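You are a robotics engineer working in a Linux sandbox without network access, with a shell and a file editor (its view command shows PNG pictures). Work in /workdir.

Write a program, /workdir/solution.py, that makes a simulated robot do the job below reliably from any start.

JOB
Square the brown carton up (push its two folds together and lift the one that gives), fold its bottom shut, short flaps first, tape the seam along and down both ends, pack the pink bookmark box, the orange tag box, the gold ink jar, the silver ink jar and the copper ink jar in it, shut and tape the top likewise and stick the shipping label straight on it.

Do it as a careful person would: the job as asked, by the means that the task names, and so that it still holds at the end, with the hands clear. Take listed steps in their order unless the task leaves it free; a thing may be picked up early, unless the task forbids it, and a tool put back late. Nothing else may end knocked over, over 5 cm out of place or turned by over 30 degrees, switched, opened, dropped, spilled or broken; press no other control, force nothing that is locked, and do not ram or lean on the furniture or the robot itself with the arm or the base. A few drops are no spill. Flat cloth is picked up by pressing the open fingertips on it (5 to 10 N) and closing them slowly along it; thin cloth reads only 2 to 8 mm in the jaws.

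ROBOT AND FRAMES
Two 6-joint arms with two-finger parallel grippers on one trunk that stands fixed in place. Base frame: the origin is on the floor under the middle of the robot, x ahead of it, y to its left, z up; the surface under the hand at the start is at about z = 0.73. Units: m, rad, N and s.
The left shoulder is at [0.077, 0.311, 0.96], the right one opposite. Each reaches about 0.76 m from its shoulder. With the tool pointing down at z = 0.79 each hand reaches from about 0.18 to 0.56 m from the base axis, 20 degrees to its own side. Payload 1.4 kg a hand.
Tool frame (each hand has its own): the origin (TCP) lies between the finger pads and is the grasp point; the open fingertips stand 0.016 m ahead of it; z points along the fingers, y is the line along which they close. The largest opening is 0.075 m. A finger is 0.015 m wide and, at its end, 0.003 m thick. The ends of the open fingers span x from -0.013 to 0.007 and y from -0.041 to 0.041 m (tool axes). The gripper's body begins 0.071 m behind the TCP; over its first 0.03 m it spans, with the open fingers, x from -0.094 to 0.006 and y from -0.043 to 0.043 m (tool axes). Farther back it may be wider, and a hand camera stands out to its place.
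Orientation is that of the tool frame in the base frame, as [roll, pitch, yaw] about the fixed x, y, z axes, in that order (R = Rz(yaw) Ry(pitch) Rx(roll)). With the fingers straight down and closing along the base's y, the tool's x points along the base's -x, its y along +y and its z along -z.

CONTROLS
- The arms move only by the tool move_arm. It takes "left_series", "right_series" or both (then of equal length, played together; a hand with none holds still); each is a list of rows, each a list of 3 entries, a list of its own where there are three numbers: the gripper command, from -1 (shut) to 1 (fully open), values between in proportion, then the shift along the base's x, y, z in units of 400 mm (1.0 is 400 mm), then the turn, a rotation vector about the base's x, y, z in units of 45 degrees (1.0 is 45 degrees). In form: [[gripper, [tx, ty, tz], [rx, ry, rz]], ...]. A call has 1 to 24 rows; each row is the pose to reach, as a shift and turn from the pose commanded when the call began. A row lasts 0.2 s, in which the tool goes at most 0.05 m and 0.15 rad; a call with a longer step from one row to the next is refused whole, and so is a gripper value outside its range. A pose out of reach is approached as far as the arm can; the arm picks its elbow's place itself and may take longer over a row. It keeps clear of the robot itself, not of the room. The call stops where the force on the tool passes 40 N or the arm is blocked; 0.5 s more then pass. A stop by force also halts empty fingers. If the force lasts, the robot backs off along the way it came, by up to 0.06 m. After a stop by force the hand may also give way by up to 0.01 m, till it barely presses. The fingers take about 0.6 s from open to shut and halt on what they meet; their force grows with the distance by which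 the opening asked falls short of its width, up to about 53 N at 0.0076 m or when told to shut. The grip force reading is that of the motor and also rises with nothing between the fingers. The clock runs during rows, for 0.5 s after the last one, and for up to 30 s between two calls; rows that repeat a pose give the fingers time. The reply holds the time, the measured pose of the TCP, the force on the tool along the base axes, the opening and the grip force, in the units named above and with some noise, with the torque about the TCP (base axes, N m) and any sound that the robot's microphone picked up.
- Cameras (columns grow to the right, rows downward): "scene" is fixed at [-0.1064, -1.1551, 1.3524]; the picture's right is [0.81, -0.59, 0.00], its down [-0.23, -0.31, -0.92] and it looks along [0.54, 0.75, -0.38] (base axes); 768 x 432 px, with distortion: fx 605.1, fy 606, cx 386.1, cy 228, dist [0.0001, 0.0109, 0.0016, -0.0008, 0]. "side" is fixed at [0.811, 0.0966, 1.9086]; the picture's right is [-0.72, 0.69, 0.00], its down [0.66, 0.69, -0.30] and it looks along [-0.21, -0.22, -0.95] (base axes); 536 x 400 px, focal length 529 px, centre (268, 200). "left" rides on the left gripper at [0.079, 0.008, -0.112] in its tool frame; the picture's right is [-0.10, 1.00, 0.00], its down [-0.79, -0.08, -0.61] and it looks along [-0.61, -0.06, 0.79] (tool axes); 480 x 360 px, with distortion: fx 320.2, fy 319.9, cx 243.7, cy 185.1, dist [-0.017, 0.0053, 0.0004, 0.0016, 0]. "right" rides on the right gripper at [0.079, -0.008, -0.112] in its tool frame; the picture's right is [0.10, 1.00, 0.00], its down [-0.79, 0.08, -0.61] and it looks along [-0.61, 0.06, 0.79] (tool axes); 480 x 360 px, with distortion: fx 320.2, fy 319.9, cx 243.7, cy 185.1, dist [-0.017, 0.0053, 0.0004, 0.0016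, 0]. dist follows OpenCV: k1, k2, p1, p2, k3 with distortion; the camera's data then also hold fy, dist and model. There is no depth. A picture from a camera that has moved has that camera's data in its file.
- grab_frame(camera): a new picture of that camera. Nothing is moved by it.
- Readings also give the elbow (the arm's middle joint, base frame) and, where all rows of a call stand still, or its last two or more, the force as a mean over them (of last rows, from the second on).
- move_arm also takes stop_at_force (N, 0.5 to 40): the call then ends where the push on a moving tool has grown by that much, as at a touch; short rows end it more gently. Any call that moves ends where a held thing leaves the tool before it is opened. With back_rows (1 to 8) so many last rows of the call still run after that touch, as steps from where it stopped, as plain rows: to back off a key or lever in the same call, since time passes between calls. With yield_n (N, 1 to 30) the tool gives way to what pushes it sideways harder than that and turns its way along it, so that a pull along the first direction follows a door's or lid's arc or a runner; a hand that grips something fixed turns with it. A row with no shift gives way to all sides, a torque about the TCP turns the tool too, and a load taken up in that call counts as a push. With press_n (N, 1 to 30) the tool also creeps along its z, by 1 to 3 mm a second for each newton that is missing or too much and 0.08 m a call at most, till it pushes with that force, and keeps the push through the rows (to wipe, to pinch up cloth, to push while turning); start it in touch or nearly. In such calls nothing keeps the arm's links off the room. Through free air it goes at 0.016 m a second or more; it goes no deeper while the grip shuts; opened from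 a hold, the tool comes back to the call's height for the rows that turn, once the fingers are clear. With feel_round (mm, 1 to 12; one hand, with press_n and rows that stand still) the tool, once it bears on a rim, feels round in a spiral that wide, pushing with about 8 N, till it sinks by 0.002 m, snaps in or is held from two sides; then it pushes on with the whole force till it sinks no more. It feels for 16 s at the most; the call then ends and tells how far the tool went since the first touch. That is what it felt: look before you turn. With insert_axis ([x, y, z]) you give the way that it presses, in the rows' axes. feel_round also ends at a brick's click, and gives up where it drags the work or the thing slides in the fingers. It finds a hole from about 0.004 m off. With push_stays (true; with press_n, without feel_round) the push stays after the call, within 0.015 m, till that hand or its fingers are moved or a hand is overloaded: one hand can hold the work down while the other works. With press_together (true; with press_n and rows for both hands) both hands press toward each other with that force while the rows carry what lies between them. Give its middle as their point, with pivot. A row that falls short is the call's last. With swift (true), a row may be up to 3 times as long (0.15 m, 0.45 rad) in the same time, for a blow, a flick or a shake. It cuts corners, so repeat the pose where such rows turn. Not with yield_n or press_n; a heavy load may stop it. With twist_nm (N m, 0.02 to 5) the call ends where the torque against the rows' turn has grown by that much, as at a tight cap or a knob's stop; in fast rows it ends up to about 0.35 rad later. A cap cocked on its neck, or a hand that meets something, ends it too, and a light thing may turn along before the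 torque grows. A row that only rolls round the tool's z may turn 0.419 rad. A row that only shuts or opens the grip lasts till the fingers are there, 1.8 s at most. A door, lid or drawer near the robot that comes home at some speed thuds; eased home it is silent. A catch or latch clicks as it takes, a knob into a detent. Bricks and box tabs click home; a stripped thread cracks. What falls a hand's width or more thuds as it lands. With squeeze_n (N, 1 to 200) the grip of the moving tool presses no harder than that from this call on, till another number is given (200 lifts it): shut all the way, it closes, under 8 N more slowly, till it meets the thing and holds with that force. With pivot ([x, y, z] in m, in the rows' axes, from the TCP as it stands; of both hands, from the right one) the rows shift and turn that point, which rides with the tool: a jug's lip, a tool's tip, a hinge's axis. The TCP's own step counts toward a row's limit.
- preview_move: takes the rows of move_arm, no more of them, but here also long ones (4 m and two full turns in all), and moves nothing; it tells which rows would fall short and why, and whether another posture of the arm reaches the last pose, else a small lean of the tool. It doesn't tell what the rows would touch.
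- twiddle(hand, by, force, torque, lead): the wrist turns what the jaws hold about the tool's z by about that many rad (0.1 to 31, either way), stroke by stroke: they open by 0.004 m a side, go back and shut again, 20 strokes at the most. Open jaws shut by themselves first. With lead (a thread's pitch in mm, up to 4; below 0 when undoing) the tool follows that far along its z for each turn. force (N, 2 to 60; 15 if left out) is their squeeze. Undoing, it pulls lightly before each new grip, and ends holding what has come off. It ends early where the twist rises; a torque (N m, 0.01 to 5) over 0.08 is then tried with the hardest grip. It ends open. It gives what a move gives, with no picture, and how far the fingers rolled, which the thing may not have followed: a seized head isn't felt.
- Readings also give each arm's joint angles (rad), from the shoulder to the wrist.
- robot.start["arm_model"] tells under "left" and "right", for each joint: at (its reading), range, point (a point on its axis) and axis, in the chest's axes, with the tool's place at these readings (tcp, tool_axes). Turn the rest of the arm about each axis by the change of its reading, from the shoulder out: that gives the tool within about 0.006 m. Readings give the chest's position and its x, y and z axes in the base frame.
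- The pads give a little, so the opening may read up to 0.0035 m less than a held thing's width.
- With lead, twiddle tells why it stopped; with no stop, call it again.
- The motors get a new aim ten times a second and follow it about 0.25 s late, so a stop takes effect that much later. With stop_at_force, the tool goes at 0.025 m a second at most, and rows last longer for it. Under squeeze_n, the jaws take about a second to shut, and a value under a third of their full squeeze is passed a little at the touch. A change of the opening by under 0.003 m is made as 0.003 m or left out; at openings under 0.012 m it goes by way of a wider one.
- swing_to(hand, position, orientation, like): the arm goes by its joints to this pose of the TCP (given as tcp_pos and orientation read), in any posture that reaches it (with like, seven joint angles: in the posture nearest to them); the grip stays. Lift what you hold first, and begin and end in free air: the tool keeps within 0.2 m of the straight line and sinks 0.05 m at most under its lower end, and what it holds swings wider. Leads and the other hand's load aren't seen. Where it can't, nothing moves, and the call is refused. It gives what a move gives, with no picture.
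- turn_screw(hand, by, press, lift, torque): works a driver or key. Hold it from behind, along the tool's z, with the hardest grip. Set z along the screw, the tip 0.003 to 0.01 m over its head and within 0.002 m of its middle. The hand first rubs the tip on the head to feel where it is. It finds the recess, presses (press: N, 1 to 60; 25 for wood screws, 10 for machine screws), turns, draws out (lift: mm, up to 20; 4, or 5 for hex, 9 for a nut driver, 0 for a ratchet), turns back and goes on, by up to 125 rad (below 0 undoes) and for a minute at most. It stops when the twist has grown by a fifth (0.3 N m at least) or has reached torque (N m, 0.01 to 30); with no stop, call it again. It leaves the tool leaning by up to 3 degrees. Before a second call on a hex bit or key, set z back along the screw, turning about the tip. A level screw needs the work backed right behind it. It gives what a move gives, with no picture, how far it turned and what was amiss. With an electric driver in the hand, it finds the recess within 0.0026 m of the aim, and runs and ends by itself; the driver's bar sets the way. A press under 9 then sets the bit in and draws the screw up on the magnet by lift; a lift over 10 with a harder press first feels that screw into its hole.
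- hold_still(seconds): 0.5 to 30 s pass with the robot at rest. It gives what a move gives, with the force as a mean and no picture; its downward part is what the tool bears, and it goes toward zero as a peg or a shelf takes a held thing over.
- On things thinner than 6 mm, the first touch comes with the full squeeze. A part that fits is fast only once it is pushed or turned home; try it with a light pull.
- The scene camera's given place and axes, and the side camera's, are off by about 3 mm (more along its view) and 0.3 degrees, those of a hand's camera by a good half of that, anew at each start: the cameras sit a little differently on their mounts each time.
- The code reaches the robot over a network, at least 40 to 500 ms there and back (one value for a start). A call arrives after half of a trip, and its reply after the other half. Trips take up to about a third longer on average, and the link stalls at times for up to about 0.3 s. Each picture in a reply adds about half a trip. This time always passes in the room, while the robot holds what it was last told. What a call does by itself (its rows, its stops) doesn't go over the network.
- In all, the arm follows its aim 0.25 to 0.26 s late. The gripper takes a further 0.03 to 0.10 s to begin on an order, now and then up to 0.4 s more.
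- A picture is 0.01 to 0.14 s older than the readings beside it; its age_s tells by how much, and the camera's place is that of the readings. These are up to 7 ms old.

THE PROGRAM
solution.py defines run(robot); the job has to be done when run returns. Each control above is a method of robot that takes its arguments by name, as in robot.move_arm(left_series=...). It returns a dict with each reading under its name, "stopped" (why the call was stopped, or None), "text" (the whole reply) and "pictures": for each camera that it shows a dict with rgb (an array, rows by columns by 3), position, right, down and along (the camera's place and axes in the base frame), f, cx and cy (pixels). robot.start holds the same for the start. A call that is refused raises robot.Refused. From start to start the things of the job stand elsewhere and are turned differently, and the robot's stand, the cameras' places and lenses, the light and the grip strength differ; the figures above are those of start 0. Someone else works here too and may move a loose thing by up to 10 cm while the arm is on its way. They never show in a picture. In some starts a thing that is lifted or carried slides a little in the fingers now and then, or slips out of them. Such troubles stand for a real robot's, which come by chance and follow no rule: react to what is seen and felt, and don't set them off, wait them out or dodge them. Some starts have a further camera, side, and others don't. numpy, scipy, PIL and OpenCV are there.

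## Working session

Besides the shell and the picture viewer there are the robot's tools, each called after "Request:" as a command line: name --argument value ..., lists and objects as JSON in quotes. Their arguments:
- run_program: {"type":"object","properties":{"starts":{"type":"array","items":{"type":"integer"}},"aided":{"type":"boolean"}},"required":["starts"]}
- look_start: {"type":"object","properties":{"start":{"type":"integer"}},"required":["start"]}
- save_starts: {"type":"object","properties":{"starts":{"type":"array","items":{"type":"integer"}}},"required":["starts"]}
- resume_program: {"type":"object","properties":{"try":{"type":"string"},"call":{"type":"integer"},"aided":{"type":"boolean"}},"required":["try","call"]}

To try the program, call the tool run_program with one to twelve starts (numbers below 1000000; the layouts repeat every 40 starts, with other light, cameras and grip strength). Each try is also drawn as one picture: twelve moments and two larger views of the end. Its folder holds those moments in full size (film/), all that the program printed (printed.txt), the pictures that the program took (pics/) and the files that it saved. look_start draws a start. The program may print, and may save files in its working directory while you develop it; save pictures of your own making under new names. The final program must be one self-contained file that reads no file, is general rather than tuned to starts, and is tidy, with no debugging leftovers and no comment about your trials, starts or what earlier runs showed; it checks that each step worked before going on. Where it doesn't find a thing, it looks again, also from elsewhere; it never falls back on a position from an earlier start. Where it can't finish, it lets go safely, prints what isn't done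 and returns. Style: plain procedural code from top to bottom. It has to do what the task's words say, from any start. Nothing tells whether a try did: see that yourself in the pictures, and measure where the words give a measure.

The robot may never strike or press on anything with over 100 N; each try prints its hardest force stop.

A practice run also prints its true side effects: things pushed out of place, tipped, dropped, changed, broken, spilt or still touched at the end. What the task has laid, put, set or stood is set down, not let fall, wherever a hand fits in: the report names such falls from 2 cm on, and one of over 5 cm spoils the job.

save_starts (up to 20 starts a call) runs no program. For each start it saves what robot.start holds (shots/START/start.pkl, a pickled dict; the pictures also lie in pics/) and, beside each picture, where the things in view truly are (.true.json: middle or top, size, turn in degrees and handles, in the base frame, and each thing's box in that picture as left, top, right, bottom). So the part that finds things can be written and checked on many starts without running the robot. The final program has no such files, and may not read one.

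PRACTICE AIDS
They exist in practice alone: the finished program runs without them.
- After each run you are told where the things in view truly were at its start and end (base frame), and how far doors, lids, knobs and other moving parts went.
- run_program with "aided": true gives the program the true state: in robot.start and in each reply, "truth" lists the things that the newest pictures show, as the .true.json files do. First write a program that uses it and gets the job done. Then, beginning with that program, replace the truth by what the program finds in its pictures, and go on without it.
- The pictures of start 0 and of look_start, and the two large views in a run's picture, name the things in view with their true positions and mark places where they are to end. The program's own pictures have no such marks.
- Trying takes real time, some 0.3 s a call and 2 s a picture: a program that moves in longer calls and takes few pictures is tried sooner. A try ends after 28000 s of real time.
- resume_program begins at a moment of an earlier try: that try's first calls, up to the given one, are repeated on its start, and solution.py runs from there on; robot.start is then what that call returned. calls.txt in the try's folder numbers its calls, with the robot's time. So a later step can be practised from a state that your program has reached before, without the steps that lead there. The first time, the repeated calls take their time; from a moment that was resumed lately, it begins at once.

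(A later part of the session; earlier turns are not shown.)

Request:
run_program --starts '[352,353,354,355,356,357,358,359,361,362,366,373]' --aided true

```text
start 352: the program ran to its end; ended at 1791 s after 876 calls; force stops 0; side effects: none; picture: runs/123_start352/film.png
truly, at the start (base frame, m): brown carton middle [0.399, -0.207, 0.732], turned -106.0 degrees; pink bookmark box middle [0.292, 0.047, 0.746], turned -85.0 degrees; brown carton inside top [0.356, -0.195, 0.808], turned -106.0 degrees; orange tag box middle [0.377, 0.055, 0.75], turned -85.0 degrees; gold ink jar middle [0.448, 0.126, 0.754], turned -85.0 degrees; silver ink jar middle [0.454, 0.062, 0.754], turned -85.0 degrees; copper ink jar middle [0.46, -0.002, 0.754], turned -85.0 degrees; shipping label middle [0.602, -0.018, 0.805], turned -92.0 degrees; brown carton left bottom flap middle [0.328, -0.15, 0.738], turned to 0.0 degrees (shut 90.0, open 0.0); brown carton front bottom flap middle [0.314, -0.182, 0.732], turned to 0.0 degrees (shut 90.0, open 0.0); brown carton left wall middle [0.409, -0.174, 0.738], turned to 2.0 degrees (shut 90.0, open 0.0); brown carton left top flap middle [0.49, -0.198, 0.738], turned to 0.0 degrees (shut 90.0, open 0.0); brown carton front top flap middle [0.484, -0.233, 0.732], turned to 0.0 degrees (shut 90.0, open 0.0); brown carton back bottom flap middle [0.272, -0.326, 0.741], turned to 0.0 degrees (shut 90.0, open 0.0); brown carton back wall middle [0.357, -0.351, 0.741], turned to 178.0 degrees (shut 90.0, open 0.0); brown carton right bottom flap middle [0.265, -0.361, 0.734], turned to -0.0 degrees (shut 90.0, open 0.0)
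truly, at the end (base frame, m): brown carton middle [0.528, -0.179, 0.782], turned -63.0 degrees; pink bookmark box middle [0.502, -0.219, 0.749], turned 119.0 degrees; brown carton inside top [0.46, -0.214, 0.738], turned -63.0 degrees; orange tag box middle [0.449, -0.263, 0.753], turned 117.0 degrees; shipping label middle [0.489, -0.196, 0.835], turned -151.0 degrees; brown carton right top flap middle [0.494, -0.281, 0.829], turned to 89.7 degrees (shut 90.0, open 0.0); brown carton back top flap middle [0.426, -0.234, 0.833], turned to 89.7 degrees (shut 90.0, open 0.0); brown carton back wall middle [0.392, -0.251, 0.782], turned to 90.7 degrees (shut 90.0, open 0.0); brown carton right wall middle [0.512, -0.314, 0.782], turned to 89.3 degrees (shut 90.0, open 0.0); brown carton front top flap middle [0.494, -0.197, 0.833], turned to 90.0 degrees (shut 90.0, open 0.0); red tape gun middle [0.386, -0.648, 0.759], turned 15.0 degrees; orange t-shirt middle [0.601, 0.303, 0.766], its own corners (two of the hem, then the upper outer ends) [[0.605, 0.224, 0.735], [0.597, 0.296, 0.735], [0.699, 0.352, 0.735], [0.524, 0.248, 0.735]], the middle of its top edge [0.624, 0.387, 0.739], 21% lying open; brown carton right bottom flap middle [0.494, -0.281, 0.735], turned to 89.7 degrees (shut 90.0, open 0.0); brown carton back bottom flap middle [0.426, -0.234, 0.732], turned to 90.0 degrees (shut 90.0, open 0.0); shirt basket middle [0.61, 0.3, 0.772], turned 0.0 degrees; brown carton front bottom flap middle [0.494, -0.197, 0.732], turned to 90.0 degrees (shut 90.0, open 0.0)
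truly, parts that move: brown carton left bottom flap turns from 90 (shut) to 0 (open) degrees: 0 at the start, -0.8 to 96.1 on the way, 89.7 at the end; brown carton front bottom flap turns from 90 (shut) to 0 (open) degrees: 0 at the start, 0 to 90.3 on the way, 90 at the end; brown carton left wall turns from 90 (shut) to 0 (open) degrees: 2 at the start, 2 to 135 on the way, 89.3 at the end; brown carton left top flap turns from 90 (shut) to 0 (open) degrees: 0 at the start, -4.8 to 172 on the way, 94.2 at the end; brown carton front top flap turns from 90 (shut) to 0 (open) degrees: 0 at the start, 0 to 90.3 on the way, 90 at the end; brown carton back bottom flap turns from 90 (shut) to 0 (open) degrees: 0 at the start, -3.4 to 90.2 on the way, 90 at the end; brown carton back wall turns from 90 (shut) to 0 (open) degrees: 178 at the start, 45 to 178 on the way, 90.7 at the end; brown carton right bottom flap turns from 90 (shut) to 0 (open) degrees: -0 at the start, -5.4 to 172 on the way, 89.7 at the end
While packing the orange tag box: the orange tag box does not go down.
The carton is packed, taped and labelled.

start 353: the program ran to its end; ended at 2515 s after 1204 calls; force stops 0; side effects: none; picture: runs/123_start353/film.png
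truly, at the start (base frame, m): brown carton middle [0.377, -0.044, 0.732], turned -100.0 degrees; pink bookmark box middle [0.33, 0.194, 0.746], turned -90.0 degrees; brown carton inside top [0.333, -0.037, 0.808], turned -100.0 degrees; orange tag box middle [0.415, 0.194, 0.75], turned -90.0 degrees; gold ink jar middle [0.493, 0.258, 0.754], turned -90.0 degrees; silver ink jar middle [0.493, 0.194, 0.754], turned -90.0 degrees; copper ink jar middle [0.493, 0.13, 0.754], turned -90.0 degrees; shipping label middle [0.655, 0.155, 0.805], turned -115.0 degrees; brown carton front bottom flap middle [0.29, -0.029, 0.732], turned to 0.0 degrees (shut 90.0, open 0.0); brown carton left bottom flap middle [0.3, 0.005, 0.738], turned to 0.0 degrees (shut 90.0, open 0.0); brown carton left wall middle [0.383, -0.01, 0.738], turned to 2.0 degrees (shut 90.0, open 0.0); brown carton back wall middle [0.351, -0.192, 0.741], turned to 178.0 degrees (shut 90.0, open 0.0); brown carton back bottom flap middle [0.263, -0.176, 0.741], turned to 0.0 degrees (shut 90.0, open 0.0); brown carton right bottom flap middle [0.261, -0.212, 0.734], turned to -0.0 degrees (shut 90.0, open 0.0); brown carton front top flap middle [0.465, -0.06, 0.732], turned to 0.0 degrees (shut 90.0, open 0.0); brown carton left top flap middle [0.467, -0.025, 0.738], turned to 0.0 degrees (shut 90.0, open 0.0)
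truly, at the end (base frame, m): brown carton middle [0.393, -0.24, 0.732], turned 143.0 degrees; pink bookmark box middle [0.33, 0.194, 0.746], turned -90.0 degrees; brown carton inside top [0.421, -0.205, 0.808], turned 143.0 degrees; orange tag box middle [0.415, 0.194, 0.75], turned -90.0 degrees; gold ink jar middle [0.493, 0.258, 0.754], turned -90.0 degrees; silver ink jar middle [0.493, 0.194, 0.754], turned -90.0 degrees; copper ink jar middle [0.493, 0.13, 0.754], turned -90.0 degrees; shipping label middle [0.655, 0.155, 0.805], turned -115.0 degrees; brown carton back top flap middle [0.344, -0.314, 0.885], turned to 0.3 degrees (shut 90.0, open 0.0); brown carton left top flap middle [0.433, -0.377, 0.809], turned to 0.8 degrees (shut 90.0, open 0.0); brown carton back wall middle [0.398, -0.244, 0.885], turned to 87.9 degrees (shut 90.0, open 0.0); red tape gun middle [0.452, -0.493, 0.759], turned 1.0 degrees; brown carton right top flap middle [0.255, -0.242, 0.809], turned to -0.0 degrees (shut 90.0, open 0.0); brown carton back bottom flap middle [0.43, -0.202, 0.847], turned to 87.9 degrees (shut 90.0, open 0.0); brown carton front top flap middle [0.34, -0.311, 0.732], turned to 0.6 degrees (shut 90.0, open 0.0); order tray middle [0.41, 0.194, 0.735], turned -90.0 degrees
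truly, parts that move: brown carton front bottom flap turns from 90 (shut) to 0 (open) degrees: 0 at the start, 0 to 90.3 on the way, 89.2 at the end; brown carton left bottom flap turns from 90 (shut) to 0 (open) degrees: 0 at the start, -0.2 to 113.8 on the way, 89.6 at the end; brown carton left wall turns from 90 (shut) to 0 (open) degrees: 2 at the start, 2 to 135 on the way, 92.1 at the end; brown carton back wall turns from 90 (shut) to 0 (open) degrees: 178 at the start, 45 to 178 on the way, 87.9 at the end; brown carton back bottom flap turns from 90 (shut) to 0 (open) degrees: 0 at the start, -8.9 to 90.3 on the way, 87.9 at the end; brown carton right bottom flap turns from 90 (shut) to 0 (open) degrees: -0 at the start, -3.7 to 172 on the way, 89.7 at the end; brown carton front top flap turns from 90 (shut) to 0 (open) degrees: 0 at the start, 0 to 7.2 on the way, 0.6 at the end; brown carton left top flap turns from 90 (shut) to 0 (open) degrees: 0 at the start, -0.3 to 2.5 on the way, 0.8 at the end
While squaring the carton up: the fold does not give.
While shutting and taping the bottom: the flap does not fold.
While shutting and taping the bottom: the fingers missed the flap.
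While shutting and taping the bottom: the tape gun did not come round the carton's edge.
While turning the carton over: the carton does not come to stand where it should.
While turning the carton over: the carton does not come to stand where it should.
While turning the carton over: the carton does not come to stand where it should.
While turning the carton over: the carton does not come to stand where it should.
While turning the carton over: the carton does not come to stand where it should.
While turning the carton over: the carton does not come to stand where it should.
Not done: turning the carton over; packing the pink bookmark box; packing the orange tag box; packing the gold ink jar; packing the silver ink jar; packing the copper ink jar; shutting and taping the top; taking the label; laying the label on; pressing the label on; putting the tape gun back.

start 354: the program ran to its end; ended at 1557 s after 835 calls; force stops 0; side effects: none; picture: runs/123_start354/film.png
truly, at the start (base frame, m): pink bookmark box middle [0.285, 0.005, 0.746], turned -90.0 degrees; brown carton inside top [0.364, -0.295, 0.808], turned -52.0 degrees; orange tag box middle [0.37, 0.005, 0.75], turned -90.0 degrees; gold ink jar middle [0.448, 0.069, 0.754], turned -90.0 degrees; silver ink jar middle [0.448, 0.005, 0.754], turned -90.0 degrees; copper ink jar middle [0.448, -0.059, 0.754], turned -90.0 degrees; shipping label middle [0.58, -0.073, 0.805], turned -83.0 degrees; brown carton left bottom flap middle [0.311, -0.293, 0.738], turned to 0.0 degrees (shut 90.0, open 0.0); brown carton left wall middle [0.377, -0.24, 0.738], turned to 2.0 degrees (shut 90.0, open 0.0); brown carton front bottom flap middle [0.329, -0.323, 0.732], turned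 to 0.0 degrees (shut 90.0, open 0.0); brown carton left top flap middle [0.444, -0.187, 0.738], turned to 0.0 degrees (shut 90.0, open 0.0); brown carton front top flap middle [0.468, -0.212, 0.732], turned to 0.0 degrees (shut 90.0, open 0.0); brown carton back bottom flap middle [0.423, -0.44, 0.741], turned to 0.0 degrees (shut 90.0, open 0.0); brown carton back wall middle [0.492, -0.385, 0.741], turned to 178.0 degrees (shut 90.0, open 0.0); orange t-shirt middle [0.601, 0.253, 0.766], its own corners (two of the hem, then the upper outer ends) [[0.605, 0.174, 0.735], [0.597, 0.246, 0.735], [0.699, 0.302, 0.735], [0.524, 0.198, 0.735]], the middle of its top edge [0.624, 0.337, 0.739], 21% lying open; brown carton back top flap middle [0.562, -0.329, 0.741], turned to 0.0 degrees (shut 90.0, open 0.0)
truly, at the end (base frame, m): brown carton middle [0.516, -0.207, 0.782], turned -51.0 degrees; pink bookmark box middle [0.491, -0.242, 0.749], turned 129.0 degrees; brown carton inside top [0.456, -0.255, 0.738], turned -51.0 degrees; orange tag box middle [0.451, -0.295, 0.753], turned 124.0 degrees; gold ink jar middle [0.527, -0.294, 0.781], turned 168.0 degrees; silver ink jar middle [0.493, -0.253, 0.781], turned -171.0 degrees; copper ink jar middle [0.472, -0.312, 0.789], turned -149.0 degrees; shipping label middle [0.482, -0.232, 0.835], turned -140.0 degrees; brown carton back top flap middle [0.425, -0.279, 0.833], turned to 90.0 degrees (shut 90.0, open 0.0); brown carton right top flap middle [0.502, -0.312, 0.829], turned to 89.9 degrees (shut 90.0, open 0.0); brown carton back wall middle [0.395, -0.303, 0.782], turned to 89.7 degrees (shut 90.0, open 0.0); brown carton right wall middle [0.525, -0.342, 0.782], turned to 90.3 degrees (shut 90.0,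 open 0.0); brown carton front top flap middle [0.486, -0.231, 0.833], turned to 90.3 degrees (shut 90.0, open 0.0); brown carton left top flap middle [0.409, -0.198, 0.828], turned to 91.3 degrees (shut 90.0, open 0.0); brown carton back bottom flap middle [0.425, -0.279, 0.732], turned to 90.0 degrees (shut 90.0, open 0.0); brown carton right bottom flap middle [0.502, -0.312, 0.735], turned to 89.7 degrees (shut 90.0, open 0.0)
truly, parts that move: brown carton left bottom flap turns from 90 (shut) to 0 (open) degrees: 0 at the start, -2.6 to 97.1 on the way, 89.7 at the end; brown carton left wall turns from 90 (shut) to 0 (open) degrees: 2 at the start, 2 to 135 on the way, 90.3 at the end; brown carton front bottom flap turns from 90 (shut) to 0 (open) degrees: 0 at the start, 0 to 90.3 on the way, 90 at the end; brown carton left top flap turns from 90 (shut) to 0 (open) degrees: 0 at the start, -4.3 to 172 on the way, 91.3 at the end; brown carton front top flap turns from 90 (shut) to 0 (open) degrees: 0 at the start, 0 to 90.3 on the way, 90.3 at the end; brown carton back bottom flap turns from 90 (shut) to 0 (open) degrees: 0 at the start, -6.5 to 90.3 on the way, 90 at the end; brown carton back wall turns from 90 (shut) to 0 (open) degrees: 178 at the start, 45 to 178 on the way, 89.7 at the end; brown carton back top flap turns from 90 (shut) to 0 (open) degrees: 0 at the start, -10.9 to 90.3 on the way, 90 at the end
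While shutting and taping the bottom: the right arm was stopped on its way.
The carton is packed, taped and labelled.

start 355: the program ran to its end; ended at 1794 s after 867 calls; force stops 0; side effects: none; picture: runs/123_start355/film.png
truly, at the start (base frame, m): brown carton middle [0.415, -0.155, 0.732], turned -82.0 degrees; pink bookmark box middle [0.392, 0.08, 0.746], turned -85.0 degrees; brown carton inside top [0.37, -0.161, 0.808], turned -82.0 degrees; orange tag box middle [0.477, 0.087, 0.75], turned -85.0 degrees; gold ink jar middle [0.549, 0.158, 0.754], turned -85.0 degrees; silver ink jar middle [0.555, 0.094, 0.754], turned -85.0 degrees; copper ink jar middle [0.56, 0.03, 0.754], turned -85.0 degrees; shipping label middle [0.672, 0.033, 0.805], turned -72.0 degrees; brown carton left bottom flap middle [0.325, -0.133, 0.738], turned to 0.0 degrees (shut 90.0, open 0.0); brown carton front bottom flap middle [0.327, -0.168, 0.732], turned to 0.0 degrees (shut 90.0, open 0.0); brown carton left wall middle [0.409, -0.12, 0.738], turned to 2.0 degrees (shut 90.0, open 0.0); brown carton back bottom flap middle [0.349, -0.316, 0.741], turned to 0.0 degrees (shut 90.0, open 0.0); brown carton left top flap middle [0.493, -0.108, 0.738], turned to 0.0 degrees (shut 90.0, open 0.0); brown carton back wall middle [0.436, -0.303, 0.741], turned to 178.0 degrees (shut 90.0, open 0.0); brown carton front top flap middle [0.502, -0.142, 0.732], turned to 0.0 degrees (shut 90.0, open 0.0); brown carton right bottom flap middle [0.358, -0.35, 0.734], turned to -0.0 degrees (shut 90.0, open 0.0)
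truly, at the end (base frame, m): pink bookmark box middle [0.484, -0.195, 0.749], turned 138.0 degrees; brown carton inside top [0.443, -0.21, 0.738], turned -47.0 degrees; orange tag box middle [0.451, -0.256, 0.753], turned -48.0 degrees; gold ink jar middle [0.509, -0.244, 0.781], turned -123.0 degrees; copper ink jar middle [0.462, -0.275, 0.789], turned -171.0 degrees; shipping label middle [0.468, -0.193, 0.835], turned -137.0 degrees; brown carton back top flap middle [0.416, -0.238, 0.833], turned to 89.9 degrees (shut 90.0, open 0.0); brown carton back wall middle [0.388, -0.264, 0.782], turned to 90.6 degrees (shut 90.0, open 0.0); brown carton right top flap middle [0.494, -0.265, 0.829], turned to 89.9 degrees (shut 90.0, open 0.0); brown carton right wall middle [0.52, -0.292, 0.782], turned to 89.4 degrees (shut 90.0, open 0.0); brown carton front top flap middle [0.471, -0.184, 0.833], turned to 90.2 degrees (shut 90.0, open 0.0); brown carton left top flap middle [0.393, -0.157, 0.828], turned to 91.6 degrees (shut 90.0, open 0.0); red tape gun middle [0.516, -0.572, 0.759], turned 9.0 degrees; brown carton back bottom flap middle [0.416, -0.238, 0.732], turned to 90.0 degrees (shut 90.0, open 0.0); brown carton left wall middle [0.367, -0.13, 0.782], turned to 89.4 degrees (shut 90.0, open 0.0); brown carton left bottom flap middle [0.394, -0.157, 0.735], turned to 89.7 degrees (shut 90.0, open 0.0)
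truly, parts that move: brown carton left bottom flap turns from 90 (shut) to 0 (open) degrees: 0 at the start, 0 to 100.7 on the way, 89.7 at the end; brown carton front bottom flap turns from 90 (shut) to 0 (open) degrees: 0 at the start, -0.1 to 90.3 on the way, 90 at the end; brown carton left wall turns from 90 (shut) to 0 (open) degrees: 2 at the start, 2 to 135 on the way, 89.4 at the end; brown carton back bottom flap turns from 90 (shut) to 0 (open) degrees: 0 at the start, -3.6 to 90.3 on the way, 90 at the end; brown carton left top flap turns from 90 (shut) to 0 (open) degrees: 0 at the start, -1.6 to 172 on the way, 91.6 at the end; brown carton back wall turns from 90 (shut) to 0 (open) degrees: 178 at the start, 45 to 178 on the way, 90.6 at the end; brown carton front top flap turns from 90 (shut) to 0 (open) degrees: 0 at the start, 0 to 90.3 on the way, 90.2 at the end; brown carton right bottom flap turns from 90 (shut) to 0 (open) degrees: -0 at the start, -4.5 to 172 on the way, 89.7 at the end
The carton is packed, taped and labelled.

start 356: the program ran to its end; ended at 1870 s after 905 calls; force stops 0; side effects: ink silver was dropped, not set down; silver ink jar was let fall 11 cm into its place; picture: runs/123_start356/film.png
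truly, at the start (base frame, m): brown carton middle [0.51, -0.155, 0.732], turned -90.0 degrees; pink bookmark box middle [0.435, 0.105, 0.746], turned -90.0 degrees; brown carton inside top [0.465, -0.155, 0.808], turned -90.0 degrees; orange tag box middle [0.52, 0.105, 0.75], turned -90.0 degrees; gold ink jar middle [0.598, 0.169, 0.754], turned -90.0 degrees; silver ink jar middle [0.598, 0.105, 0.754], turned -90.0 degrees; copper ink jar middle [0.598, 0.041, 0.754], turned -90.0 degrees; shipping label middle [0.727, 0.04, 0.805], turned -90.0 degrees; brown carton front bottom flap middle [0.421, -0.155, 0.732], turned to 0.0 degrees (shut 90.0, open 0.0); brown carton left bottom flap middle [0.425, -0.12, 0.738], turned to 0.0 degrees (shut 90.0, open 0.0); brown carton back bottom flap middle [0.421, -0.305, 0.741], turned to 0.0 degrees (shut 90.0, open 0.0); brown carton right bottom flap middle [0.425, -0.34, 0.734], turned to -0.0 degrees (shut 90.0, open 0.0); brown carton left wall middle [0.51, -0.12, 0.738], turned to 2.0 degrees (shut 90.0, open 0.0); brown carton back wall middle [0.51, -0.305, 0.741], turned to 178.0 degrees (shut 90.0, open 0.0); brown carton right wall middle [0.51, -0.34, 0.734], turned to 2.0 degrees (shut 90.0, open 0.0); brown carton front top flap middle [0.599, -0.155, 0.732], turned to 0.0 degrees (shut 90.0, open 0.0)
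truly, at the end (base frame, m): brown carton middle [0.5, -0.147, 0.782], turned -46.0 degrees; pink bookmark box middle [0.488, -0.191, 0.749], turned 134.0 degrees; brown carton inside top [0.444, -0.2, 0.738], turned -46.0 degrees; orange tag box middle [0.452, -0.252, 0.753], turned 133.0 degrees; gold ink jar middle [0.598, 0.169, 0.754], turned -90.0 degrees; silver ink jar middle [0.585, 0.025, 0.754], turned 80.0 degrees; copper ink jar middle [0.516, -0.236, 0.781], turned -157.0 degrees; shipping label middle [0.727, 0.04, 0.805], turned -90.0 degrees; brown carton back top flap middle [0.393, -0.256, 0.872], turned to 0.5 degrees (shut 90.0, open 0.0); brown carton right top flap middle [0.524, -0.282, 0.868], turned to -0.0 degrees (shut 90.0, open 0.0); brown carton back wall middle [0.393, -0.256, 0.783], turned to 92.2 degrees (shut 90.0, open 0.0); red tape gun middle [0.424, -0.593, 0.759], turned 45.0 degrees; brown carton right wall middle [0.524, -0.283, 0.783], turned to 87.8 degrees (shut 90.0, open 0.0); brown carton left top flap middle [0.37, -0.121, 0.868], turned to 0.3 degrees (shut 90.0, open 0.0); brown carton back bottom flap middle [0.42, -0.23, 0.732], turned to 89.8 degrees (shut 90.0, open 0.0); brown carton front top flap middle [0.5, -0.147, 0.871], turned to 0.6 degrees (shut 90.0, open 0.0)
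truly, parts that move: brown carton front bottom flap turns from 90 (shut) to 0 (open) degrees: 0 at the start, 0 to 90.3 on the way, 89.9 at the end; brown carton left bottom flap turns from 90 (shut) to 0 (open) degrees: 0 at the start, -0.4 to 99.5 on the way, 89.7 at the end; brown carton back bottom flap turns from 90 (shut) to 0 (open) degrees: 0 at the start, -2 to 90.3 on the way, 89.8 at the end; brown carton right bottom flap turns from 90 (shut) to 0 (open) degrees: -0 at the start, -5 to 172 on the way, 89.7 at the end; brown carton left wall turns from 90 (shut) to 0 (open) degrees: 2 at the start, 2 to 135 on the way, 87.8 at the end; brown carton back wall turns from 90 (shut) to 0 (open) degrees: 178 at the start, 45 to 178 on the way, 92.2 at the end; brown carton right wall turns from 90 (shut) to 0 (open) degrees: 2 at the start, 2 to 135 on the way, 87.8 at the end; brown carton front top flap turns from 90 (shut) to 0 (open) degrees: 0 at the start, -0.3 to 3.5 on the way, 0.6 at the end
While squaring the carton up: the fold does not give.
While shutting and taping the bottom: the right arm was stopped on its way.
While packing the silver ink jar: the right arm was stopped on its way.
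While packing the silver ink jar: the silver ink jar is not to be found.
While packing the silver ink jar: the silver ink jar is not to be found.
While packing the silver ink jar: the silver ink jar is not to be found.
While packing the silver ink jar: the silver ink jar is not to be found.
While packing the silver ink jar: the silver ink jar is not to be found.
Not done: packing the silver ink jar; packing the copper ink jar; shutting and taping the top; taking the label; laying the label on; pressing the label on; putting the tape gun back.

start 357: the program ran to its end; ended at 1693 s after 893 calls; force stops 0; side effects: none; picture: runs/123_start357/film.png
truly, at the start (base frame, m): brown carton middle [0.46, -0.155, 0.732], turned -90.0 degrees; pink bookmark box middle [0.385, 0.105, 0.746], turned -90.0 degrees; brown carton inside top [0.415, -0.155, 0.808], turned -90.0 degrees; orange tag box middle [0.47, 0.105, 0.75], turned -90.0 degrees; gold ink jar middle [0.548, 0.169, 0.754], turned -90.0 degrees; silver ink jar middle [0.548, 0.105, 0.754], turned -90.0 degrees; copper ink jar middle [0.548, 0.041, 0.754], turned -90.0 degrees; shipping label middle [0.677, 0.04, 0.805], turned -90.0 degrees; brown carton left bottom flap middle [0.375, -0.12, 0.738], turned to 0.0 degrees (shut 90.0, open 0.0); brown carton front bottom flap middle [0.371, -0.155, 0.732], turned to 0.0 degrees (shut 90.0, open 0.0); brown carton left wall middle [0.46, -0.12, 0.738], turned to 2.0 degrees (shut 90.0, open 0.0); brown carton back bottom flap middle [0.371, -0.305, 0.741], turned to 0.0 degrees (shut 90.0, open 0.0); brown carton left top flap middle [0.545, -0.12, 0.738], turned to 0.0 degrees (shut 90.0, open 0.0); brown carton right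 bottom flap middle [0.375, -0.34, 0.734], turned to -0.0 degrees (shut 90.0, open 0.0); brown carton back wall middle [0.46, -0.305, 0.741], turned to 178.0 degrees (shut 90.0, open 0.0); brown carton front top flap middle [0.549, -0.155, 0.732], turned to 0.0 degrees (shut 90.0, open 0.0)
truly, at the end (base frame, m): brown carton middle [0.505, -0.157, 0.782], turned -44.0 degrees; pink bookmark box middle [0.488, -0.202, 0.749], turned -44.0 degrees; orange tag box middle [0.452, -0.259, 0.753], turned 131.0 degrees; gold ink jar middle [0.528, -0.249, 0.781], turned 115.0 degrees; silver ink jar middle [0.487, -0.209, 0.781], turned 121.0 degrees; copper ink jar middle [0.478, -0.277, 0.789], turned -170.0 degrees; shipping label middle [0.477, -0.193, 0.835], turned -133.0 degrees; brown carton back top flap middle [0.428, -0.243, 0.833], turned to 90.0 degrees (shut 90.0, open 0.0); brown carton back wall middle [0.401, -0.27, 0.782], turned to 91.8 degrees (shut 90.0, open 0.0); brown carton right top flap middle [0.505, -0.266, 0.829], turned to 89.9 degrees (shut 90.0, open 0.0); brown carton right wall middle [0.533, -0.292, 0.782], turned to 88.2 degrees (shut 90.0, open 0.0); brown carton front top flap middle [0.478, -0.185, 0.833], turned to 90.2 degrees (shut 90.0, open 0.0); red tape gun middle [0.525, -0.556, 0.759], turned 8.0 degrees; brown carton back bottom flap middle [0.428, -0.243, 0.732], turned to 90.0 degrees (shut 90.0, open 0.0); brown carton right bottom flap middle [0.505, -0.266, 0.735], turned to 89.7 degrees (shut 90.0, open 0.0); brown carton left wall middle [0.373, -0.136, 0.782], turned to 88.2 degrees (shut 90.0, open 0.0)
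truly, parts that move: brown carton left bottom flap turns from 90 (shut) to 0 (open) degrees: 0 at the start, -0.6 to 99.3 on the way, 89.7 at the end; brown carton front bottom flap turns from 90 (shut) to 0 (open) degrees: 0 at the start, 0 to 90.3 on the way, 90 at the end; brown carton left wall turns from 90 (shut) to 0 (open) degrees: 2 at the start, 2 to 135 on the way, 88.2 at the end; brown carton back bottom flap turns from 90 (shut) to 0 (open) degrees: 0 at the start, -16.3 to 90.3 on the way, 90 at the end; brown carton left top flap turns from 90 (shut) to 0 (open) degrees: 0 at the start, -4.8 to 172 on the way, 91.1 at the end; brown carton right bottom flap turns from 90 (shut) to 0 (open) degrees: -0 at the start, -1.9 to 172 on the way, 89.7 at the end; brown carton back wall turns from 90 (shut) to 0 (open) degrees: 178 at the start, 45 to 178 on the way, 91.8 at the end; brown carton front top flap turns from 90 (shut) to 0 (open) degrees: 0 at the start, 0 to 90.3 on the way, 90.2 at the end
While packing the copper ink jar: the fingers do not get round the copper ink jar.
The carton is packed, taped and labelled.

start 358: the program ran to its end; ended at 1968 s after 1054 calls; force stops 0; side effects: none; picture: runs/123_start358/film.png
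truly, at the start (base frame, m): pink bookmark box middle [0.435, 0.105, 0.746], turned -90.0 degrees; brown carton inside top [0.465, -0.155, 0.808], turned -90.0 degrees; orange tag box middle [0.52, 0.105, 0.75], turned -90.0 degrees; gold ink jar middle [0.598, 0.169, 0.754], turned -90.0 degrees; silver ink jar middle [0.598, 0.105, 0.754], turned -90.0 degrees; copper ink jar middle [0.598, 0.041, 0.754], turned -90.0 degrees; shipping label middle [0.727, 0.04, 0.805], turned -90.0 degrees; brown carton left bottom flap middle [0.425, -0.12, 0.738], turned to 0.0 degrees (shut 90.0, open 0.0); brown carton front bottom flap middle [0.421, -0.155, 0.732], turned to 0.0 degrees (shut 90.0, open 0.0); brown carton back bottom flap middle [0.421, -0.305, 0.741], turned to 0.0 degrees (shut 90.0, open 0.0); brown carton left wall middle [0.51, -0.12, 0.738], turned to 2.0 degrees (shut 90.0, open 0.0); brown carton right bottom flap middle [0.425, -0.34, 0.734], turned to -0.0 degrees (shut 90.0, open 0.0); brown carton back wall middle [0.51, -0.305, 0.741], turned to 178.0 degrees (shut 90.0, open 0.0); brown carton right wall middle [0.51, -0.34, 0.734], turned to 2.0 degrees (shut 90.0, open 0.0); brown carton left top flap middle [0.595, -0.12, 0.738], turned to 0.0 degrees (shut 90.0, open 0.0); brown carton front top flap middle [0.599, -0.155, 0.732], turned to 0.0 degrees (shut 90.0, open 0.0)
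truly, at the end (base frame, m): brown carton middle [0.504, -0.149, 0.782], turned -49.0 degrees; pink bookmark box middle [0.492, -0.184, 0.749], turned 133.0 degrees; brown carton inside top [0.446, -0.199, 0.738], turned -49.0 degrees; orange tag box middle [0.452, -0.246, 0.753], turned 130.0 degrees; silver ink jar middle [0.486, -0.201, 0.781], turned 102.0 degrees; copper ink jar middle [0.466, -0.261, 0.789], turned -146.0 degrees; shipping label middle [0.468, -0.18, 0.835], turned -138.0 degrees; brown carton back top flap middle [0.418, -0.226, 0.833], turned to 90.0 degrees (shut 90.0, open 0.0); brown carton right top flap middle [0.495, -0.256, 0.829], turned to 89.9 degrees (shut 90.0, open 0.0); brown carton back wall middle [0.389, -0.251, 0.782], turned to 90.7 degrees (shut 90.0, open 0.0); brown carton right wall middle [0.52, -0.284, 0.782], turned to 89.3 degrees (shut 90.0, open 0.0); brown carton front top flap middle [0.475, -0.174, 0.833], turned to 90.2 degrees (shut 90.0, open 0.0); brown carton left top flap middle [0.399, -0.144, 0.828], turned to 91.9 degrees (shut 90.0, open 0.0); brown carton back bottom flap middle [0.418, -0.226, 0.732], turned to 90.0 degrees (shut 90.0, open 0.0); brown carton right bottom flap middle [0.495, -0.256, 0.735], turned to 89.7 degrees (shut 90.0, open 0.0); red tape gun middle [0.576, -0.556, 0.759], turned 9.0 degrees
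truly, parts that move: brown carton left bottom flap turns from 90 (shut) to 0 (open) degrees: 0 at the start, -0.9 to 101.3 on the way, 89.7 at the end; brown carton front bottom flap turns from 90 (shut) to 0 (open) degrees: 0 at the start, -1.2 to 90.3 on the way, 90 at the end; brown carton back bottom flap turns from 90 (shut) to 0 (open) degrees: 0 at the start, -1.8 to 90.3 on the way, 90 at the end; brown carton left wall turns from 90 (shut) to 0 (open) degrees: 2 at the start, 2 to 135 on the way, 89.3 at the end; brown carton right bottom flap turns from 90 (shut) to 0 (open) degrees: -0 at the start, -1.6 to 172 on the way, 89.7 at the end; brown carton back wall turns from 90 (shut) to 0 (open) degrees: 178 at the start, 45 to 178 on the way, 90.7 at the end; brown carton right wall turns from 90 (shut) to 0 (open) degrees: 2 at the start, 2 to 135 on the way, 89.3 at the end; brown carton left top flap turns from 90 (shut) to 0 (open) degrees: 0 at the start, -3.3 to 172 on the way, 91.9 at the end
While packing the pink bookmark box: the fingers do not get round the pink bookmark box.
While packing the orange tag box: the orange tag box slipped from the fingers.
While packing the orange tag box: the fingers do not get round the orange tag box.
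While packing the gold ink jar: the gold ink jar was moved.
The carton is packed, taped and labelled.

start 359: the program ran to its end; ended at 1943 s after 1020 calls; force stops 0; side effects: none; picture: runs/123_start359/film.png
truly, at the start (base frame, m): pink bookmark box middle [0.385, 0.105, 0.746], turned -90.0 degrees; brown carton inside top [0.415, -0.155, 0.808], turned -90.0 degrees; orange tag box middle [0.47, 0.105, 0.75], turned -90.0 degrees; gold ink jar middle [0.548, 0.169, 0.754], turned -90.0 degrees; silver ink jar middle [0.548, 0.105, 0.754], turned -90.0 degrees; copper ink jar middle [0.548, 0.041, 0.754], turned -90.0 degrees; shipping label middle [0.677, 0.04, 0.805], turned -90.0 degrees; brown carton left bottom flap middle [0.375, -0.12, 0.738], turned to 0.0 degrees (shut 90.0, open 0.0); brown carton front bottom flap middle [0.371, -0.155, 0.732], turned to 0.0 degrees (shut 90.0, open 0.0); brown carton left wall middle [0.46, -0.12, 0.738], turned to 2.0 degrees (shut 90.0, open 0.0); brown carton back bottom flap middle [0.371, -0.305, 0.741], turned to 0.0 degrees (shut 90.0, open 0.0); brown carton right bottom flap middle [0.375, -0.34, 0.734], turned to -0.0 degrees (shut 90.0, open 0.0); brown carton back wall middle [0.46, -0.305, 0.741], turned to 178.0 degrees (shut 90.0, open 0.0); brown carton left top flap middle [0.545, -0.12, 0.738], turned to 0.0 degrees (shut 90.0, open 0.0); brown carton right wall middle [0.46, -0.34, 0.734], turned to 2.0 degrees (shut 90.0, open 0.0); brown carton front top flap middle [0.549, -0.155, 0.732], turned to 0.0 degrees (shut 90.0, open 0.0)
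truly, at the end (base frame, m): pink bookmark box middle [0.481, -0.189, 0.749], turned 139.0 degrees; brown carton inside top [0.445, -0.213, 0.738], turned -42.0 degrees; orange tag box middle [0.45, -0.253, 0.753], turned 138.0 degrees; gold ink jar middle [0.473, -0.272, 0.789], turned 87.0 degrees; silver ink jar middle [0.479, -0.206, 0.781], turned 110.0 degrees; copper ink jar middle [0.514, -0.238, 0.781], turned -138.0 degrees; shipping label middle [0.461, -0.195, 0.835], turned -132.0 degrees; brown carton back top flap middle [0.42, -0.242, 0.833], turned to 90.1 degrees (shut 90.0, open 0.0); brown carton back wall middle [0.395, -0.27, 0.782], turned to 90.3 degrees (shut 90.0, open 0.0); brown carton right top flap middle [0.501, -0.262, 0.829], turned to 89.9 degrees (shut 90.0, open 0.0); brown carton right wall middle [0.529, -0.287, 0.782], turned to 89.7 degrees (shut 90.0, open 0.0); brown carton left top flap middle [0.39, -0.164, 0.828], turned to 92.4 degrees (shut 90.0, open 0.0); brown carton front top flap middle [0.471, -0.184, 0.833], turned to 90.2 degrees (shut 90.0, open 0.0); red tape gun middle [0.524, -0.552, 0.759], turned 9.0 degrees; brown carton back bottom flap middle [0.42, -0.242, 0.732], turned to 90.0 degrees (shut 90.0, open 0.0); brown carton left wall middle [0.362, -0.139, 0.782], turned to 89.7 degrees (shut 90.0, open 0.0)
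truly, parts that move: brown carton left bottom flap turns from 90 (shut) to 0 (open) degrees: 0 at the start, -0.6 to 99.3 on the way, 89.7 at the end; brown carton front bottom flap turns from 90 (shut) to 0 (open) degrees: 0 at the start, -0.7 to 90.3 on the way, 90 at the end; brown carton left wall turns from 90 (shut) to 0 (open) degrees: 2 at the start, 2 to 135 on the way, 89.7 at the end; brown carton back bottom flap turns from 90 (shut) to 0 (open) degrees: 0 at the start, -4.4 to 90.3 on the way, 90 at the end; brown carton right bottom flap turns from 90 (shut) to 0 (open) degrees: -0 at the start, -4.2 to 172 on the way, 89.7 at the end; brown carton back wall turns from 90 (shut) to 0 (open) degrees: 178 at the start, 45 to 178 on the way, 90.3 at the end; brown carton left top flap turns from 90 (shut) to 0 (open) degrees: 0 at the start, -1.3 to 172 on the way, 92.4 at the end; brown carton right wall turns from 90 (shut) to 0 (open) degrees: 2 at the start, 2 to 135 on the way, 89.7 at the end
While packing the pink bookmark box: the fingers do not get round the pink bookmark box.
While packing the pink bookmark box: the pink bookmark box was moved.
While shutting and taping the top: the flap does not fold.
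The carton is packed, taped and labelled.

start 361: the program ran to its end; ended at 2005 s after 1076 calls; force stops 0; side effects: none; picture: runs/123_start361/film.png
truly, at the start (base frame, m): brown carton middle [0.481, -0.198, 0.732], turned -62.0 degrees; pink bookmark box middle [0.393, 0.101, 0.746], turned -86.0 degrees; brown carton inside top [0.442, -0.219, 0.808], turned -62.0 degrees; orange tag box middle [0.478, 0.107, 0.75], turned -86.0 degrees; gold ink jar middle [0.551, 0.177, 0.754], turned -86.0 degrees; silver ink jar middle [0.556, 0.113, 0.754], turned -86.0 degrees; copper ink jar middle [0.56, 0.049, 0.754], turned -86.0 degrees; shipping label middle [0.688, 0.034, 0.805], turned -76.0 degrees; brown carton left bottom flap middle [0.39, -0.207, 0.738], turned to 0.0 degrees (shut 90.0, open 0.0); brown carton front bottom flap middle [0.403, -0.24, 0.732], turned to 0.0 degrees (shut 90.0, open 0.0); brown carton left wall middle [0.465, -0.167, 0.738], turned to 2.0 degrees (shut 90.0, open 0.0); brown carton back bottom flap middle [0.474, -0.372, 0.741], turned to 0.0 degrees (shut 90.0, open 0.0); brown carton left top flap middle [0.54, -0.127, 0.738], turned to 0.0 degrees (shut 90.0, open 0.0); brown carton front top flap middle [0.56, -0.157, 0.732], turned to 0.0 degrees (shut 90.0, open 0.0); brown carton back wall middle [0.552, -0.331, 0.741], turned to 178.0 degrees (shut 90.0, open 0.0); brown carton right bottom flap middle [0.493, -0.402, 0.734], turned to -0.0 degrees (shut 90.0, open 0.0)
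truly, at the end (base frame, m): pink bookmark box middle [0.481, -0.196, 0.749], turned 133.0 degrees; brown carton inside top [0.447, -0.213, 0.738], turned -47.0 degrees; orange tag box middle [0.444, -0.249, 0.753], turned 128.0 degrees; gold ink jar middle [0.519, -0.246, 0.781], turned 88.0 degrees; silver ink jar middle [0.482, -0.21, 0.781], turned 63.0 degrees; copper ink jar middle [0.467, -0.273, 0.789], turned -172.0 degrees; shipping label middle [0.465, -0.192, 0.835], turned -137.0 degrees; brown carton back top flap middle [0.418, -0.239, 0.833], turned to 90.1 degrees (shut 90.0, open 0.0); brown carton back wall middle [0.39, -0.265, 0.782], turned to 89.7 degrees (shut 90.0, open 0.0); brown carton right top flap middle [0.497, -0.267, 0.829], turned to 89.9 degrees (shut 90.0, open 0.0); brown carton right wall middle [0.523, -0.295, 0.782], turned to 90.3 degrees (shut 90.0, open 0.0); brown carton front top flap middle [0.476, -0.187, 0.833], turned to 90.2 degrees (shut 90.0, open 0.0); brown carton left top flap middle [0.397, -0.159, 0.828], turned to 92.4 degrees (shut 90.0, open 0.0); red tape gun middle [0.498, -0.587, 0.759], turned 2.0 degrees; brown carton back bottom flap middle [0.418, -0.239, 0.732], turned to 90.0 degrees (shut 90.0, open 0.0); brown carton left wall middle [0.371, -0.131, 0.782], turned to 90.3 degrees (shut 90.0, open 0.0)
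truly, parts that move: brown carton left bottom flap turns from 90 (shut) to 0 (open) degrees: 0 at the start, -1.2 to 106.7 on the way, 89.7 at the end; brown carton front bottom flap turns from 90 (shut) to 0 (open) degrees: 0 at the start, -0.7 to 90.3 on the way, 90 at the end; brown carton left wall turns from 90 (shut) to 0 (open) degrees: 2 at the start, 2 to 135 on the way, 90.3 at the end; brown carton back bottom flap turns from 90 (shut) to 0 (open) degrees: 0 at the start, -7.6 to 90.3 on the way, 90 at the end; brown carton left top flap turns from 90 (shut) to 0 (open) degrees: 0 at the start, -2.3 to 172 on the way, 92.4 at the end; brown carton front top flap turns from 90 (shut) to 0 (open) degrees: 0 at the start, -2 to 90.3 on the way, 90.2 at the end; brown carton back wall turns from 90 (shut) to 0 (open) degrees: 178 at the start, 45 to 178 on the way, 89.7 at the end; brown carton right bottom flap turns from 90 (shut) to 0 (open) degrees: -0 at the start, -2.2 to 172 on the way, 89.9 at the end
While squaring the carton up: the fold does not give.
While shutting and taping the bottom: the flap does not fold.
While shutting and taping the bottom: the left arm finds no free way.
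While packing the silver ink jar: the silver ink jar was moved.
The carton is packed, taped and labelled.

start 362: the program ran to its end; ended at 1796 s after 920 calls; force stops 1, the hardest at 40 N; side effects: none; picture: runs/123_start362/film.png
truly, at the start (base frame, m): brown carton middle [0.481, -0.097, 0.732], turned -74.0 degrees; pink bookmark box middle [0.392, 0.152, 0.746], turned -89.0 degrees; brown carton inside top [0.438, -0.109, 0.808], turned -74.0 degrees; orange tag box middle [0.477, 0.153, 0.75], turned -89.0 degrees; gold ink jar middle [0.554, 0.217, 0.754], turned -89.0 degrees; silver ink jar middle [0.555, 0.153, 0.754], turned -89.0 degrees; copper ink jar middle [0.556, 0.089, 0.754], turned -89.0 degrees; shipping label middle [0.691, 0.084, 0.805], turned -95.0 degrees; brown carton left bottom flap middle [0.39, -0.086, 0.738], turned to 0.0 degrees (shut 90.0, open 0.0); brown carton front bottom flap middle [0.396, -0.121, 0.732], turned to 0.0 degrees (shut 90.0, open 0.0); brown carton left wall middle [0.471, -0.063, 0.738], turned to 2.0 degrees (shut 90.0, open 0.0); brown carton back bottom flap middle [0.437, -0.265, 0.741], turned to 0.0 degrees (shut 90.0, open 0.0); brown carton right bottom flap middle [0.45, -0.298, 0.734], turned to -0.0 degrees (shut 90.0, open 0.0); brown carton left top flap middle [0.553, -0.04, 0.738], turned to 0.0 degrees (shut 90.0, open 0.0); brown carton back wall middle [0.522, -0.241, 0.741], turned to 178.0 degrees (shut 90.0, open 0.0); brown carton front top flap middle [0.567, -0.073, 0.732], turned to 0.0 degrees (shut 90.0, open 0.0)
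truly, at the end (base frame, m): brown carton middle [0.506, -0.151, 0.782], turned -46.0 degrees; pink bookmark box middle [0.494, -0.194, 0.749], turned -47.0 degrees; brown carton inside top [0.45, -0.204, 0.738], turned -46.0 degrees; orange tag box middle [0.455, -0.25, 0.753], turned -46.0 degrees; gold ink jar middle [0.525, -0.237, 0.781], turned 98.0 degrees; silver ink jar middle [0.489, -0.201, 0.781], turned 124.0 degrees; copper ink jar middle [0.478, -0.271, 0.789], turned 65.0 degrees; shipping label middle [0.474, -0.184, 0.835], turned -136.0 degrees; brown carton back top flap middle [0.425, -0.234, 0.833], turned to 90.0 degrees (shut 90.0, open 0.0); brown carton back wall middle [0.398, -0.26, 0.782], turned to 91.4 degrees (shut 90.0, open 0.0); brown carton right top flap middle [0.502, -0.259, 0.829], turned to 89.9 degrees (shut 90.0, open 0.0); red tape gun middle [0.489, -0.536, 0.759], turned 16.0 degrees; brown carton right wall middle [0.529, -0.286, 0.782], turned to 88.6 degrees (shut 90.0, open 0.0); brown carton front top flap middle [0.478, -0.178, 0.833], turned to 90.2 degrees (shut 90.0, open 0.0); brown carton left top flap middle [0.401, -0.152, 0.827], turned to 93.8 degrees (shut 90.0, open 0.0); brown carton back bottom flap middle [0.425, -0.234, 0.732], turned to 90.0 degrees (shut 90.0, open 0.0)
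truly, parts that move: brown carton left bottom flap turns from 90 (shut) to 0 (open) degrees: 0 at the start, -1.8 to 94.6 on the way, 89.7 at the end; brown carton front bottom flap turns from 90 (shut) to 0 (open) degrees: 0 at the start, 0 to 90.3 on the way, 90 at the end; brown carton left wall turns from 90 (shut) to 0 (open) degrees: 2 at the start, 2 to 135 on the way, 88.6 at the end; brown carton back bottom flap turns from 90 (shut) to 0 (open) degrees: 0 at the start, -2.1 to 90 on the way, 90 at the end; brown carton right bottom flap turns from 90 (shut) to 0 (open) degrees: -0 at the start, -3.1 to 172 on the way, 89.7 at the end; brown carton left top flap turns from 90 (shut) to 0 (open) degrees: 0 at the start, -1.6 to 172 on the way, 93.8 at the end; brown carton back wall turns from 90 (shut) to 0 (open) degrees: 178 at the start, 45 to 178 on the way, 91.4 at the end; brown carton front top flap turns from 90 (shut) to 0 (open) degrees: 0 at the start, -13.7 to 90.3 on the way, 90.2 at the end
The carton is packed, taped and labelled.

start 366: the program ran to its end; ended at 1803 s after 962 calls; force stops 0; side effects: none; picture: runs/123_start366/film.png
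truly, at the start (base frame, m): brown carton middle [0.389, -0.191, 0.732], turned -59.0 degrees; pink bookmark box middle [0.33, 0.063, 0.746], turned -89.0 degrees; brown carton inside top [0.351, -0.214, 0.808], turned -59.0 degrees; orange tag box middle [0.414, 0.065, 0.75], turned -89.0 degrees; gold ink jar middle [0.491, 0.131, 0.754], turned -89.0 degrees; silver ink jar middle [0.492, 0.067, 0.754], turned -89.0 degrees; copper ink jar middle [0.494, 0.003, 0.754], turned -89.0 degrees; shipping label middle [0.602, -0.019, 0.805], turned -83.0 degrees; brown carton front bottom flap middle [0.313, -0.237, 0.732], turned to 0.0 degrees (shut 90.0, open 0.0); brown carton left bottom flap middle [0.298, -0.205, 0.738], turned to 0.0 degrees (shut 90.0, open 0.0); brown carton left wall middle [0.371, -0.161, 0.738], turned to 2.0 degrees (shut 90.0, open 0.0); brown carton back bottom flap middle [0.39, -0.366, 0.741], turned to 0.0 degrees (shut 90.0, open 0.0); brown carton back wall middle [0.466, -0.32, 0.741], turned to 178.0 degrees (shut 90.0, open 0.0); brown carton front top flap middle [0.465, -0.146, 0.732], turned to 0.0 degrees (shut 90.0, open 0.0); brown carton left top flap middle [0.444, -0.118, 0.738], turned to 0.0 degrees (shut 90.0, open 0.0); order tray middle [0.409, 0.065, 0.735], turned -89.0 degrees
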